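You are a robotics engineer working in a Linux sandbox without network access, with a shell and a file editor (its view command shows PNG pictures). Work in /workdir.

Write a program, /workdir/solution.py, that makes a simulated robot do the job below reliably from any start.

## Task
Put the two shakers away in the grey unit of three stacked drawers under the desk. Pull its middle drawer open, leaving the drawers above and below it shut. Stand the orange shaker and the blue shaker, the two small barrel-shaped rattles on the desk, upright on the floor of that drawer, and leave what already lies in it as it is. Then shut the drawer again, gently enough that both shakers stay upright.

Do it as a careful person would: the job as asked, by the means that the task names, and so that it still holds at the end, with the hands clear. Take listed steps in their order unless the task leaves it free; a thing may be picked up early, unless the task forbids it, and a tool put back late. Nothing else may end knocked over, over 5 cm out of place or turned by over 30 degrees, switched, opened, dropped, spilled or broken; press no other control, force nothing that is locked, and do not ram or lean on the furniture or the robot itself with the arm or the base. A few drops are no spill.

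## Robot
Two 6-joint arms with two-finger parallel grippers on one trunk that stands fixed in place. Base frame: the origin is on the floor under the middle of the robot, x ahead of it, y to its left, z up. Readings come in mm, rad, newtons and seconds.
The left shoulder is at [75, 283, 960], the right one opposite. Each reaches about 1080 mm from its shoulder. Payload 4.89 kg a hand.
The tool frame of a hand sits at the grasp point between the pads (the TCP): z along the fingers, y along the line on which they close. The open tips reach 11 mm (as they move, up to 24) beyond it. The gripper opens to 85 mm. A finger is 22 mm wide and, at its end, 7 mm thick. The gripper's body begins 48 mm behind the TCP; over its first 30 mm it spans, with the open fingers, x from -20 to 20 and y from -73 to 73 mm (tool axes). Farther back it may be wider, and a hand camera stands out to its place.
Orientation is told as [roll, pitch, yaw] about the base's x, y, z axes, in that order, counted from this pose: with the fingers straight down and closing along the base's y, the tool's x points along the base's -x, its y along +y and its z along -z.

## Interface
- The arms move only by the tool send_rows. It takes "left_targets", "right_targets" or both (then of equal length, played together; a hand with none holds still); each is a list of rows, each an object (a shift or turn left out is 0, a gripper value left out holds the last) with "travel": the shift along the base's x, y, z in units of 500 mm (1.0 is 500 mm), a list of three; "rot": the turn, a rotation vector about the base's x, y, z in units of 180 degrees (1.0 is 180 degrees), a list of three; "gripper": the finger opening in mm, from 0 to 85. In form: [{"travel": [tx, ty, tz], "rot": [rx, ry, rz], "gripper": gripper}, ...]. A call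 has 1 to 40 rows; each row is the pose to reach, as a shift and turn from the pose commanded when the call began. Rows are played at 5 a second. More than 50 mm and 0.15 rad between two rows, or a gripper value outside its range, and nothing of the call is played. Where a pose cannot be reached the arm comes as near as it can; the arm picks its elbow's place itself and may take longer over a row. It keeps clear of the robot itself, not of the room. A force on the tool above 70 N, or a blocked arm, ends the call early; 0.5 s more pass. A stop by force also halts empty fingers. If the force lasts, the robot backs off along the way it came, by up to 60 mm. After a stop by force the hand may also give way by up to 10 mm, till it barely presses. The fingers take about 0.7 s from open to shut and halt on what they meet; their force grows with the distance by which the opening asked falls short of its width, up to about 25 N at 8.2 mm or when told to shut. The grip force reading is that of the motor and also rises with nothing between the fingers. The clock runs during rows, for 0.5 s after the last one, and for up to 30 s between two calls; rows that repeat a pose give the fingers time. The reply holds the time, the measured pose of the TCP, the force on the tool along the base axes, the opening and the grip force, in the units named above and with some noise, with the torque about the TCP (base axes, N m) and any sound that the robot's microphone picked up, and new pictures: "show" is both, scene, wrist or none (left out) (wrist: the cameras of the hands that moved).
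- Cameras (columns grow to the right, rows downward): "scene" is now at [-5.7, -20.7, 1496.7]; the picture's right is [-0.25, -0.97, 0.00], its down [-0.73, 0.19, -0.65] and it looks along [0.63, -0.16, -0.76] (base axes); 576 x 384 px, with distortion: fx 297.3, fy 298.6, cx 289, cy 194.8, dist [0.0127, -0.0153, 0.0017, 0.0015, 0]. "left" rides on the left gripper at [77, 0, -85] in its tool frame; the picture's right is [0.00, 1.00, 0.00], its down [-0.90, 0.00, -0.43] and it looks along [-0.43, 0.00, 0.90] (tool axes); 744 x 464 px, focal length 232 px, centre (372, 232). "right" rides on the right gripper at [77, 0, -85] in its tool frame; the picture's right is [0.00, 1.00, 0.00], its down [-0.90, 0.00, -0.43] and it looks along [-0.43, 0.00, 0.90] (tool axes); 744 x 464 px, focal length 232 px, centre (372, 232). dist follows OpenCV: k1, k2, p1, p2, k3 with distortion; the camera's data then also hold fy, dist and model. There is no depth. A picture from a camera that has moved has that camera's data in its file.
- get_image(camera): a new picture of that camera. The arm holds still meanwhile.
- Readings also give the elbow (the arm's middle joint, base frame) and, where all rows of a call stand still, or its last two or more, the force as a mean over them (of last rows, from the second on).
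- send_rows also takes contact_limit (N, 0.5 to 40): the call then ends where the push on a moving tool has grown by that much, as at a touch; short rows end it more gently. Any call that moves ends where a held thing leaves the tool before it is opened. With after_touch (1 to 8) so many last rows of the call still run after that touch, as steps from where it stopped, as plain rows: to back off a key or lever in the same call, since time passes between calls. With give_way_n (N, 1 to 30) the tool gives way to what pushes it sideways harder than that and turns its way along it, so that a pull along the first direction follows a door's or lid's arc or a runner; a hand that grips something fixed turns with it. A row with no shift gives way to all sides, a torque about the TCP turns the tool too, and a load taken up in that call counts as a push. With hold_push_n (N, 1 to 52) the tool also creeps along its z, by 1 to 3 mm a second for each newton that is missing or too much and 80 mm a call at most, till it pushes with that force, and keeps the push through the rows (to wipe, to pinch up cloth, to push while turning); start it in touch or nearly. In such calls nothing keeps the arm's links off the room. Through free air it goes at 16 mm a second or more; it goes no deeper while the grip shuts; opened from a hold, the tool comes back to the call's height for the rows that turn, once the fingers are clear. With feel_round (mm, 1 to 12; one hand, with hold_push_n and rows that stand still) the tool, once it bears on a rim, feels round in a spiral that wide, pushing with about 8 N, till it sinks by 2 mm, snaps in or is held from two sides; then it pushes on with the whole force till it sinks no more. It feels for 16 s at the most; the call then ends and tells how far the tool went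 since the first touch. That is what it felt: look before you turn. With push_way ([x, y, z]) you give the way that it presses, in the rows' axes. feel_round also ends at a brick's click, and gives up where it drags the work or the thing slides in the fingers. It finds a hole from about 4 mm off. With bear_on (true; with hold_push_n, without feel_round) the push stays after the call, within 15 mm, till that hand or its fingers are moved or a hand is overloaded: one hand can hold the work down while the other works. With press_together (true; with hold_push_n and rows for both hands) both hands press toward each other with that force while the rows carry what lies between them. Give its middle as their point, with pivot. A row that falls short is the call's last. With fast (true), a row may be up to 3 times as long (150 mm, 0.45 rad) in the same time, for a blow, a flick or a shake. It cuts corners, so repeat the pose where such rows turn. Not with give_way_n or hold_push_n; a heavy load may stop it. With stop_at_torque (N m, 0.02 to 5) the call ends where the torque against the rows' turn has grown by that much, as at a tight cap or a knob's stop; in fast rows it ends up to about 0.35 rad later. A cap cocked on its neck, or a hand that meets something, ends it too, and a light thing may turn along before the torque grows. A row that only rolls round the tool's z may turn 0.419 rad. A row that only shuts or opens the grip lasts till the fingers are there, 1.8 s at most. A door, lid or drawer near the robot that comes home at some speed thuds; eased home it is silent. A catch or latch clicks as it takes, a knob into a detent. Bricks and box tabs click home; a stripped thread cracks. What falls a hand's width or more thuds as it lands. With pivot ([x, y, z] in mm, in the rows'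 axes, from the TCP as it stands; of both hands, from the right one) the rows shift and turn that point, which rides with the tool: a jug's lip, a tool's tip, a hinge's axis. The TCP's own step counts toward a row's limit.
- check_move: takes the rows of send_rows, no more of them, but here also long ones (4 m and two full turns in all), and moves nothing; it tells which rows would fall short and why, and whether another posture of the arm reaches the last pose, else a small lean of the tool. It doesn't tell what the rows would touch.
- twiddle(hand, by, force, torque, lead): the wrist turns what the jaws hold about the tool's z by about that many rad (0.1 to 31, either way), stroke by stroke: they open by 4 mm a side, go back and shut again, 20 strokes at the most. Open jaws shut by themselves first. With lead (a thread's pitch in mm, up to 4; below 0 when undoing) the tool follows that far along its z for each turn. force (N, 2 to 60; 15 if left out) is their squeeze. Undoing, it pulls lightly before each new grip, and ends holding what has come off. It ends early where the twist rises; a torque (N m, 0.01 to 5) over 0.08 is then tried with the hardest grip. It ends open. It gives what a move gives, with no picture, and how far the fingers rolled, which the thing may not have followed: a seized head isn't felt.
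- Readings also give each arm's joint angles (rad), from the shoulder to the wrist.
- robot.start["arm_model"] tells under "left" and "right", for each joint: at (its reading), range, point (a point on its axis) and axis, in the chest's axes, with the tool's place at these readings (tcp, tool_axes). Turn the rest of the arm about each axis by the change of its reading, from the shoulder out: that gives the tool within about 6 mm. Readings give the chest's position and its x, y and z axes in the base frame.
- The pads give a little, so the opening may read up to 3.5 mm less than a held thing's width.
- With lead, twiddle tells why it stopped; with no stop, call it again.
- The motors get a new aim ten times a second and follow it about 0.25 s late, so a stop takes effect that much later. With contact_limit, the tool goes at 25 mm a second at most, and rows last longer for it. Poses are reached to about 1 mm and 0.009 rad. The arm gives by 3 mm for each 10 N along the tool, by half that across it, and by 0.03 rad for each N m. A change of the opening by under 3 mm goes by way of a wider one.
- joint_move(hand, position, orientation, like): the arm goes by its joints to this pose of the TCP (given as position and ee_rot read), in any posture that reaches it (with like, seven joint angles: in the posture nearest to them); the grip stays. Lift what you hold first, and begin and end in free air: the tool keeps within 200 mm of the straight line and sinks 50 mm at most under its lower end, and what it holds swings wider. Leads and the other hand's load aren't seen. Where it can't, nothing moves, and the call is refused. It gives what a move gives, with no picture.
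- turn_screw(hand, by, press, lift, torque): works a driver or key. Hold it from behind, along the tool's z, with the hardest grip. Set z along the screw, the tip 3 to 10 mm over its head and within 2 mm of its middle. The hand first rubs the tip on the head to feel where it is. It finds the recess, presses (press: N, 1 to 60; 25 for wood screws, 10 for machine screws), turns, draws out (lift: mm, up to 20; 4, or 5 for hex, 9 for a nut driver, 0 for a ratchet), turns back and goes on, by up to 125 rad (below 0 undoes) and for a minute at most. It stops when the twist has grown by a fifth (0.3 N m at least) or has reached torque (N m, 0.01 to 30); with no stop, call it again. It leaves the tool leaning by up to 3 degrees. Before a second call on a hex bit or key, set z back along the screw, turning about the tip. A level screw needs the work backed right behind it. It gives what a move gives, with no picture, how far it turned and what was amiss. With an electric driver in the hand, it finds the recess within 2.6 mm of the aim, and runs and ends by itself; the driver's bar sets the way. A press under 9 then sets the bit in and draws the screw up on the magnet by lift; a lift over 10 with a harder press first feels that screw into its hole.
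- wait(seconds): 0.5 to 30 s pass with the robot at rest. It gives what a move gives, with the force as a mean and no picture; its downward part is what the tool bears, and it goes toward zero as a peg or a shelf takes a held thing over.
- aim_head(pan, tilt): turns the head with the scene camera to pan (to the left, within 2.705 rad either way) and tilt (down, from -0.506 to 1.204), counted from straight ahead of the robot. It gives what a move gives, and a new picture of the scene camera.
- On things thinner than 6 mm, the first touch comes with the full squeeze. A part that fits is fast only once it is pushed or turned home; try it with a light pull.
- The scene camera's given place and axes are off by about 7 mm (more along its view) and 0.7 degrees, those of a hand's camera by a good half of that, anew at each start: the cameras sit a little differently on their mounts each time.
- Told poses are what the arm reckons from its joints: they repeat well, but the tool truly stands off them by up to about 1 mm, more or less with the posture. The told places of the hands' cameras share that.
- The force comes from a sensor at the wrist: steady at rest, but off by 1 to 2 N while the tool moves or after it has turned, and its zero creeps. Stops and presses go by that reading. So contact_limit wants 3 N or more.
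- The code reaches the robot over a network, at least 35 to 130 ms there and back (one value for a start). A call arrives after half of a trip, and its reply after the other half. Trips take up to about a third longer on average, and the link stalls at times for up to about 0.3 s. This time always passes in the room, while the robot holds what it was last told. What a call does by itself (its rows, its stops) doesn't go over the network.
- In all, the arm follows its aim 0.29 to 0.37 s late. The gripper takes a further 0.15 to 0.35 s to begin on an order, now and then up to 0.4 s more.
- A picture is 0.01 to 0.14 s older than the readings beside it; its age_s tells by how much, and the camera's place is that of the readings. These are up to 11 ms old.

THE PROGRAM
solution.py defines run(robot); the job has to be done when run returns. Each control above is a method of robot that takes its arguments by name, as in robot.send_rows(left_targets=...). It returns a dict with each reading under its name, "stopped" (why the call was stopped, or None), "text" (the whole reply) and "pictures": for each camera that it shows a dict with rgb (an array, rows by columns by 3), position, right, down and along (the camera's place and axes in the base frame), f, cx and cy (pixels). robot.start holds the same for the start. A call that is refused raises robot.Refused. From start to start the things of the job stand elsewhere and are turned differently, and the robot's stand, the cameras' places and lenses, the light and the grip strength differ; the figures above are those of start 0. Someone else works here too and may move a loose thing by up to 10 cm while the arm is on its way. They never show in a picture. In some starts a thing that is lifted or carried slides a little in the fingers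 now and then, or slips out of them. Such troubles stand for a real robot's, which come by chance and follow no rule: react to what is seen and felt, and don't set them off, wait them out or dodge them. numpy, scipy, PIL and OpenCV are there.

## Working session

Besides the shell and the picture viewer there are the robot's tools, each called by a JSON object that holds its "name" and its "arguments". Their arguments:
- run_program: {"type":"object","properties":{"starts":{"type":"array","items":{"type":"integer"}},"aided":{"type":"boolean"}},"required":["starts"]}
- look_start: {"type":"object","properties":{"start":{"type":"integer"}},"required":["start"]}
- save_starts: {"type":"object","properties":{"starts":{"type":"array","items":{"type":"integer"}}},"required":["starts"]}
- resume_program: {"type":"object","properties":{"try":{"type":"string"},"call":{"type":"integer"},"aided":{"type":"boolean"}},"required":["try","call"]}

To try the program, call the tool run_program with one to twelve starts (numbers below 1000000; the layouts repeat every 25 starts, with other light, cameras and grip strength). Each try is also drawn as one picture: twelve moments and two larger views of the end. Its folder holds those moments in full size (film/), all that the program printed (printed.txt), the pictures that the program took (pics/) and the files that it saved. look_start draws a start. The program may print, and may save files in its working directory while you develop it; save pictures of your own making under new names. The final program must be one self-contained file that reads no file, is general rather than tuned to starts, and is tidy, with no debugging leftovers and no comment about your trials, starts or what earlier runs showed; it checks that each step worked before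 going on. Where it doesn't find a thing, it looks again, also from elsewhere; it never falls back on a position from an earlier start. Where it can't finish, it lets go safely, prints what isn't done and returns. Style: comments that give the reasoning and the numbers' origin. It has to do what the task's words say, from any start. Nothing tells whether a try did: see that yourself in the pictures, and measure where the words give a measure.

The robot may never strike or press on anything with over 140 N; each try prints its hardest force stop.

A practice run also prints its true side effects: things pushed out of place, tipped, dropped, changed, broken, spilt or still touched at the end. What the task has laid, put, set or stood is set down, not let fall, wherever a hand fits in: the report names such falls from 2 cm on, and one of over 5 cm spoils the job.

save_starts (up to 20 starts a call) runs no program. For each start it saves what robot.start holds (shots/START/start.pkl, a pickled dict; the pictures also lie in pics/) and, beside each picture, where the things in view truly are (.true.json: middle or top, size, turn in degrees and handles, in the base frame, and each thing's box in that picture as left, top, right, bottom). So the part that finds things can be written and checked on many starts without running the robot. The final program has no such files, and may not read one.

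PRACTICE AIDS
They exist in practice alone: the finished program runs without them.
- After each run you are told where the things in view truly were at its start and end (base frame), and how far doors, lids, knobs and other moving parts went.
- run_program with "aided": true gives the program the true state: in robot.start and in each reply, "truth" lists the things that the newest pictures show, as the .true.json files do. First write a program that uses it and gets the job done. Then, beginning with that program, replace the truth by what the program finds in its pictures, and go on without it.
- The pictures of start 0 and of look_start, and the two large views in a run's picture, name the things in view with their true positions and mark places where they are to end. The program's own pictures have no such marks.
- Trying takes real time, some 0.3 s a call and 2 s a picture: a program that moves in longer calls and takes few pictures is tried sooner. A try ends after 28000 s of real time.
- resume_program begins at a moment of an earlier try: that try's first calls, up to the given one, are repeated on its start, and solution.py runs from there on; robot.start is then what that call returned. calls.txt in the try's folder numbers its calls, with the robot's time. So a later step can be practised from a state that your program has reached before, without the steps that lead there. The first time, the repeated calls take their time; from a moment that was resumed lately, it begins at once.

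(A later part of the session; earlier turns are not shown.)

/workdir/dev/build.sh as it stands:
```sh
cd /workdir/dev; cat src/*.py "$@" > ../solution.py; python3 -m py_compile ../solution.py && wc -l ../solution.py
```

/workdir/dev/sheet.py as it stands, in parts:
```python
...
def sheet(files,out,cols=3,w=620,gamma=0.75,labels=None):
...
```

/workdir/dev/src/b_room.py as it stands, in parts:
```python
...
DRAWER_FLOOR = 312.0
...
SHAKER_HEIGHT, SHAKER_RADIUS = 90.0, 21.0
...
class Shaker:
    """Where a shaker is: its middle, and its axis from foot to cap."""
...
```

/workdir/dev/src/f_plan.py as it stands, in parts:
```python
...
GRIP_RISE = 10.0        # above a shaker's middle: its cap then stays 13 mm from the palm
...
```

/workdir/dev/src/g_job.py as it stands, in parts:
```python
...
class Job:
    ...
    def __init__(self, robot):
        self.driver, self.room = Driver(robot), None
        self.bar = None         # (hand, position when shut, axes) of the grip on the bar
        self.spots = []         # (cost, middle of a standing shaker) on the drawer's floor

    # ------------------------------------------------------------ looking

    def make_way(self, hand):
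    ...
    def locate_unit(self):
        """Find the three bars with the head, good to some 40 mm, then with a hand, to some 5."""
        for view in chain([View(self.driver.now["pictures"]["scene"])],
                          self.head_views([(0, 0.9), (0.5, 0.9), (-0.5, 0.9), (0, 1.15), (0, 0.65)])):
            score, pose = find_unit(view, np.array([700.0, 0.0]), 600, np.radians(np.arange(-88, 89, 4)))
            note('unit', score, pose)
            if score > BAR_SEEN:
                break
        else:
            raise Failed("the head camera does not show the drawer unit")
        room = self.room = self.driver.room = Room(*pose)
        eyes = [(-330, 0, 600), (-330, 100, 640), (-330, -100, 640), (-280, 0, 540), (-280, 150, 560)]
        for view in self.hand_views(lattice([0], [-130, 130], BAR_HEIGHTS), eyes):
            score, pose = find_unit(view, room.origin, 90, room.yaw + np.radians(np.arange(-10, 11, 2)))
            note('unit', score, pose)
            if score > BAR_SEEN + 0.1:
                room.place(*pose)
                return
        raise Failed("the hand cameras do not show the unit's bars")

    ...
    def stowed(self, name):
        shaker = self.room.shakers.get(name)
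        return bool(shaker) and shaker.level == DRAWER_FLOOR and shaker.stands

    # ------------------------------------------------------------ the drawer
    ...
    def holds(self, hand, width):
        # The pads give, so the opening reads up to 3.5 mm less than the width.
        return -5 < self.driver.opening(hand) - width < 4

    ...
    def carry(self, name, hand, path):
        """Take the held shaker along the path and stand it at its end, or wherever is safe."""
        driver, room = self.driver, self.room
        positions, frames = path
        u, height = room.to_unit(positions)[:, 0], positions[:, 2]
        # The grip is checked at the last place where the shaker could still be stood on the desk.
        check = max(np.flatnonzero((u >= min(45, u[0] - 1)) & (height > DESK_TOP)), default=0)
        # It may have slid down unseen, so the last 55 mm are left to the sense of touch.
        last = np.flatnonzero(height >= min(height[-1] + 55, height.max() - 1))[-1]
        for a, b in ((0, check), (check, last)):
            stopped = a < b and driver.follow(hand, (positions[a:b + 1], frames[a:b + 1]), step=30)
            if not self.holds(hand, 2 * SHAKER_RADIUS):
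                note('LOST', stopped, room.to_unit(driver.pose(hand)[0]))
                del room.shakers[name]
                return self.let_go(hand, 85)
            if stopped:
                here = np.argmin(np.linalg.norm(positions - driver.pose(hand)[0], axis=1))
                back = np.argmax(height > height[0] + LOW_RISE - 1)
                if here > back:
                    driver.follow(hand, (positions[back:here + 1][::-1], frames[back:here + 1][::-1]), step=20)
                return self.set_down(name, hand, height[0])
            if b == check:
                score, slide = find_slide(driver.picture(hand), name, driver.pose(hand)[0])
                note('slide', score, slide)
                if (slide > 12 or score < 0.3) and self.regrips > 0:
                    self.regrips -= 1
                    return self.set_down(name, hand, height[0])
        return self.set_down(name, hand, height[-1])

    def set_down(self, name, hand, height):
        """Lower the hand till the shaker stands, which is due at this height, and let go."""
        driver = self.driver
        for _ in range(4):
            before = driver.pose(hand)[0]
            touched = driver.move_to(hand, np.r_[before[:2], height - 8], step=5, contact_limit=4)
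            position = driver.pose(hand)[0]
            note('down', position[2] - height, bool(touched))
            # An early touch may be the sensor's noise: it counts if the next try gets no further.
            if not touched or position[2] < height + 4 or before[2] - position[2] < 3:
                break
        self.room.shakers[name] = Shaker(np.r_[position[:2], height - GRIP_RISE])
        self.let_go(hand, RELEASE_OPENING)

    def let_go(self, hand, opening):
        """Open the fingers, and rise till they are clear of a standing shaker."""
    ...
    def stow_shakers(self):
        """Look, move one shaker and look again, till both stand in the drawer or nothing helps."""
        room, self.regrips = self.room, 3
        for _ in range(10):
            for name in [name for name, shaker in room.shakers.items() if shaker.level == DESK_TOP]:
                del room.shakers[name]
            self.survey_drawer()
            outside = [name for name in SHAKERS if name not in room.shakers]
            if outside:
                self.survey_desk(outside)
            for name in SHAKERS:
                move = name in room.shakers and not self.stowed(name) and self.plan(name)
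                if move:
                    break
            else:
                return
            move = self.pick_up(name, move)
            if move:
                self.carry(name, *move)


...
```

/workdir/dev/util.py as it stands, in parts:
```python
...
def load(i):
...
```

View /workdir/runs/007_start1/film.png

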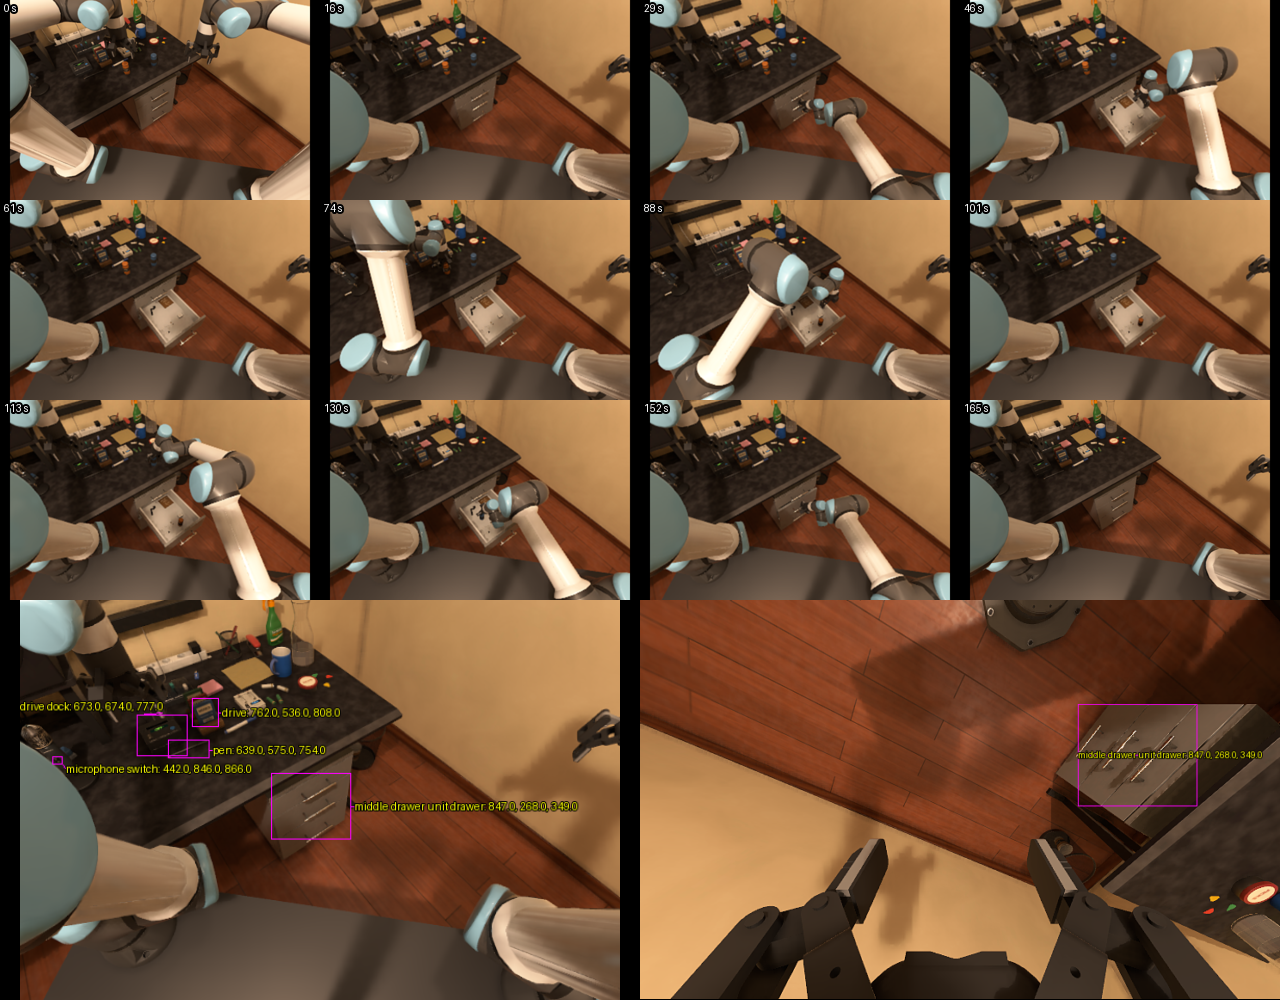

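```bash
cd /workdir; ls runs/007_start1/pics | grep png | tr '\n' ' '; cat dev/sheet.py; python3 - <<'E'
import pickle
l=pickle.load(open('runs/007_start1/log.pkl','rb'))
print(l[29][2]['text'])
print(l[60][2]['text'][:700])
E
grep -v truth runs/007_start0/trace.txt | grep '#' | cut -c1-170
```

```text
000_left.png 000_right.png 000_scene.png 004_left.png 009_right.png 021_right.png 024_right.png 028_left.png 031_left.png 033_left.png 038_left.png 046_left.png 049_left.png 054_right.png 056_right.png 059_right.png 063_right.png 072_right.png 075_right.png 083_right.png import sys,cv2,numpy as np,glob,os
def sheet(files,out,cols=3,w=620,gamma=0.75,labels=None):
    ims=[]
    for i,f in enumerate(files):
        im=cv2.imread(f) if isinstance(f,str) else f
        if isinstance(f,str): im=(255*(im/255.)**gamma).astype(np.uint8)
        h=int(w*464/744)
        s=min(w/im.shape[1],h/im.shape[0])
        im=cv2.resize(im,None,fx=s,fy=s,interpolation=cv2.INTER_AREA if s<1 else cv2.INTER_CUBIC)
        c=np.zeros((h,w,3),np.uint8);c[:im.shape[0],:im.shape[1]]=im[:h,:w]
        lab=labels[i] if labels else (f[-32:] if isinstance(f,str) else str(i))
        cv2.putText(c,lab,(4,14),0,.45,(0,255,0),1);ims.append(c)
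    while len(ims)%cols: ims.append(ims[0]*0)
    cv2.imwrite(out,np.vstack([np.hstack(ims[i:i+cols]) for i in range(0,len(ims),cols)]))
if __name__=='__main__':
    sheet(sys.argv[2:],sys.argv[1])
t: 82.3
left_position: [553.2, -100.3, 508.8]
left_ee_rot: [-0.002, 0.0, -2.354]
left_contact_force: [10.2, 3.9, -5.9]
left_torque: [-0.65, 1.41, 0.03]
left_width: 0.0
left_grasp_force: 18.0
left_joint angles: [0.623, 1.264, 0.0, 1.344, 2.606, 1.571, -1.731]
left_elbow: [385.1, 178.0, 1087.9]
right_position: [429.1, -469.4, 1080.2]
right_ee_rot: [0.0, -0.003, -0.297]
right_contact_force: [-1.5, -0.7, 0.9]
right_torque: [0.12, -0.12, -0.02]
right_width: 84.7
right_grasp_force: 0.1
right_joint angles: [-0.499, -0.342, 0.0, 2.012, 1.672, 1.571, -0.202]
right_elbow: [-61.9, -345.2, 1359.9]
left joints allow a turn about the tool's z of: [1.222, -4.712]
chest position: [-0.3, -0.2, 959.9]
chest axes: [[1.0, -0.0001, 0.0003], [0.0001, 1.0, 0.0], [-0.0003, 0.0, 1.0]]
head pan, tilt: [0.136, 0.984]
heard: thud
stopped in row 21 (left hand): the held thing left the tool; the commanded pose is now the measured one
t: 154.9
left_position: [430.4, 469.6, 1080.5]
left_ee_rot: [-0.002, 0.0, 0.295]
left_contact_force: [1.6, -0.4, -1.2]
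left_torque: [0.04, 0.22, -0.02]
left_width: 85.3
left_grasp_force: 0.1
left_joint angles: [-0.501, -0.339, 0.0, 2.009, 1.669, 1.569, -0.206]
left_elbow: [-61.0, 346.1, 1361.1]
right_position: [692.5, 111.5, 373.1]
right_ee_rot: [0.694, 0.129, -0.676]
right_contact_force: [-0.2, 0.6, 0.0]
right_torque: [-0.08, 0.1, 0.0]
right_width: 11.6
right_grasp_force: 24.7
right_joint angles: [0.421, 1.827, 0.0, 0.853, 3.283, 1.18, 1.265]
right_elbow: [432.0, -245.0, 852.0]
right joints allow a turn about the tool's z of: [1.745, -4.189]
chest position: [-0.0, -0.1, 959.9]
chest axes: [
   # unit 0.6779381 [758.61  43.     0.79]
   # eye (-330, 0, 600) left
   # unit 0.9223528 [765.92  41.2    0.81]
   # bar grip 0.8780627446555295 right [ -3.86  -0.   372.6 ] [ 0.64  0.   -0.77] 385.0
   # bar 0.8420578 2.856640732879384
   # pulled [-386.28    8.37    0.3 ] [ 0.   4.  -3.9]
   # eye (np.float64(-176.27960833208255), 0, 660) right
   # floor 0.05696962 4.0
   # fit orange (0.21, [3.0, -53.0, 357.0]) (0.31, [12.0, -59.0, 333.0])
   # fit blue (0.05, [45.0, 53.0, 357.0]) (0.11, [41.0, -121.0, 333.0])
   # eye (-40, 0.0, 1130) right
   # fit orange (0.58, [42.0, 41.0, 795.0]) (0.25, [35.0, 81.0, 771.0])
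   # fit blue (0.89, [197.0, -164.0, 795.0]) (0.45, [218.0, -181.0, 771.0])
   # transfer orange right 0.0 -1.27 -2.67 [-124.28  -36.    367.  ]
   # fit orange (0.81, [36.0, 39.0, 795.0]) (0.25, [83.0, 5.0, 771.0])
   # fit blue (0.47, [190.0, -163.0, 795.0]) (0.32, [200.0, -140.0, 771.0])
   # near 100.0 [-2.58 -5.69  0.  ] False
   # fit orange (0.89, [36.0, 39.0, 795.0]) (0.28, [61.0, 34.0, 771.0])
   # near 50.0 [-1.98 -5.87  0.  ] None
   # fit orange (0.93, [36.0, 39.0, 795.0]) (0.37, [63.0, 29.0, 771.0])
   # near 0 [-2.34 -6.15  0.  ] None
   # slide 0.7478577418739007 -0.10000000000002274
   # down -0.6000000000000227 True
   # eye (np.float64(-176.27960833208255), 0, 660) right
   # floor 0.04985048 0.0
   # fit orange (0.6, [-123.0, -34.0, 357.0]) (0.3, [13.0, -58.0, 333.0])
   # fit blue (0.03, [23.0, 85.0, 357.0]) (0.1, [41.0, -120.0, 333.0])
   # eye (-40, 0.0, 1130) right
   # fit blue (0.89, [198.0, -164.0, 795.0]) (0.44, [219.0, -181.0, 771.0])
   # transfer blue left -32.0 0.06 -2.38 [-108.28   76.    367.  ]
   # fit blue (0.93, [192.0, -165.0, 795.0]) (0.38, [236.0, -250.0, 771.0])
   # near 100.0 [-3.5  -4.49  0.  ] False
   # fit blue (0.9, [192.0, -164.0, 795.0]) (0.29, [200.0, -188.0, 771.0])
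   # near 50.0 [-4.77 -3.99  0.  ] None
   # fit blue (0.8, [192.0, -165.0, 795.0]) (0.31, [169.0, -177.0, 771.0])
   # near 0 [-3.71 -4.77  0.  ] None
   # slide 0.673636964037484 0.8999999999999773
   # down -0.6999999999999886 True
   # eye (np.float64(-176.27960833208255), 0, 660) right
   # floor 0.048175566 0.0
   # fit orange (0.59, [-123.0, -34.0, 357.0]) (0.3, [13.0, -58.0, 333.0])
   # fit blue (0.65, [-108.0, 80.0, 357.0]) (0.29, [-78.0, 124.0, 333.0])
   # bar 0.90439665 1.8485329925970055
   # shut 0.0
   # bar 0.8871986 1.9380118177571084
   # cpu 14.230108336999999
```

```bash
cd /workdir; python3 - <<'E'
import sys; sys.path.insert(0,'dev')
from sheet import sheet
sheet(['runs/007_start1/pics/021_right.png','runs/007_start1/pics/046_left.png','runs/007_start1/pics/072_right.png','runs/007_start1/pics/024_right.png'],'view/a.png',cols=2,w=744,gamma=0.85)
E
```

```text
(no output)
```

View /workdir/view/a.png

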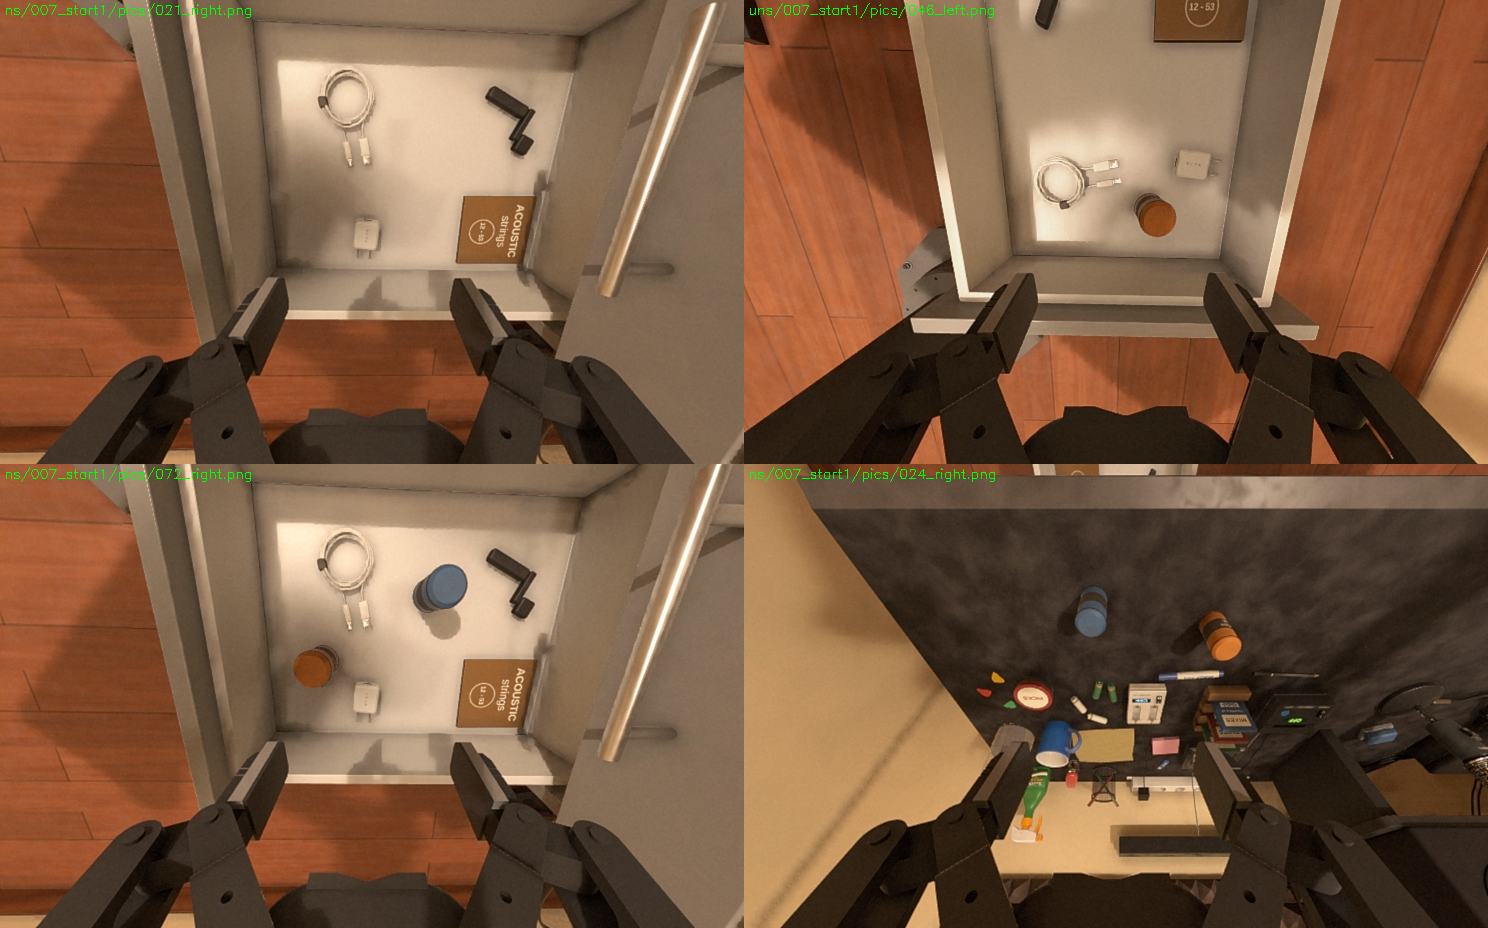

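```bash
cd /workdir/dev; python3 - <<'E'
import re
p='src/g_job.py'; s=open(p).read()
s=s.replace('''        self.spots = []         # (cost, middle of a standing shaker) on the drawer's floor
''','''        self.spots = []         # (cost, middle of a standing shaker) on the drawer's floor
        self.placed = set()     # the shakers that were last let go standing on one of them
        self.regrips = 3
''')
s=s.replace('''        return bool(shaker) and shaker.level == DRAWER_FLOOR and shaker.stands
''','''        return name in self.placed and bool(shaker) and shaker.level == DRAWER_FLOOR and shaker.stands
''')
s=s.replace('''        self.room.shakers[name] = Shaker(np.r_[position[:2], height - GRIP_RISE])
''','''        self.room.shakers[name] = Shaker(np.r_[position[:2], height - GRIP_RISE])
        if touched and self.holds(hand, 2 * SHAKER_RADIUS):
            self.placed.add(name)
''')
s=s.replace('''        positions, frames = path
        u, height''','''        positions, frames = path
        self.placed.discard(name)
        u, height''')
s=s.replace("room, self.regrips = self.room, 3","room = self.room")
open(p,'w').write(s)
E
sh build.sh dbg.py
```

```text
1280 ../solution.py
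```

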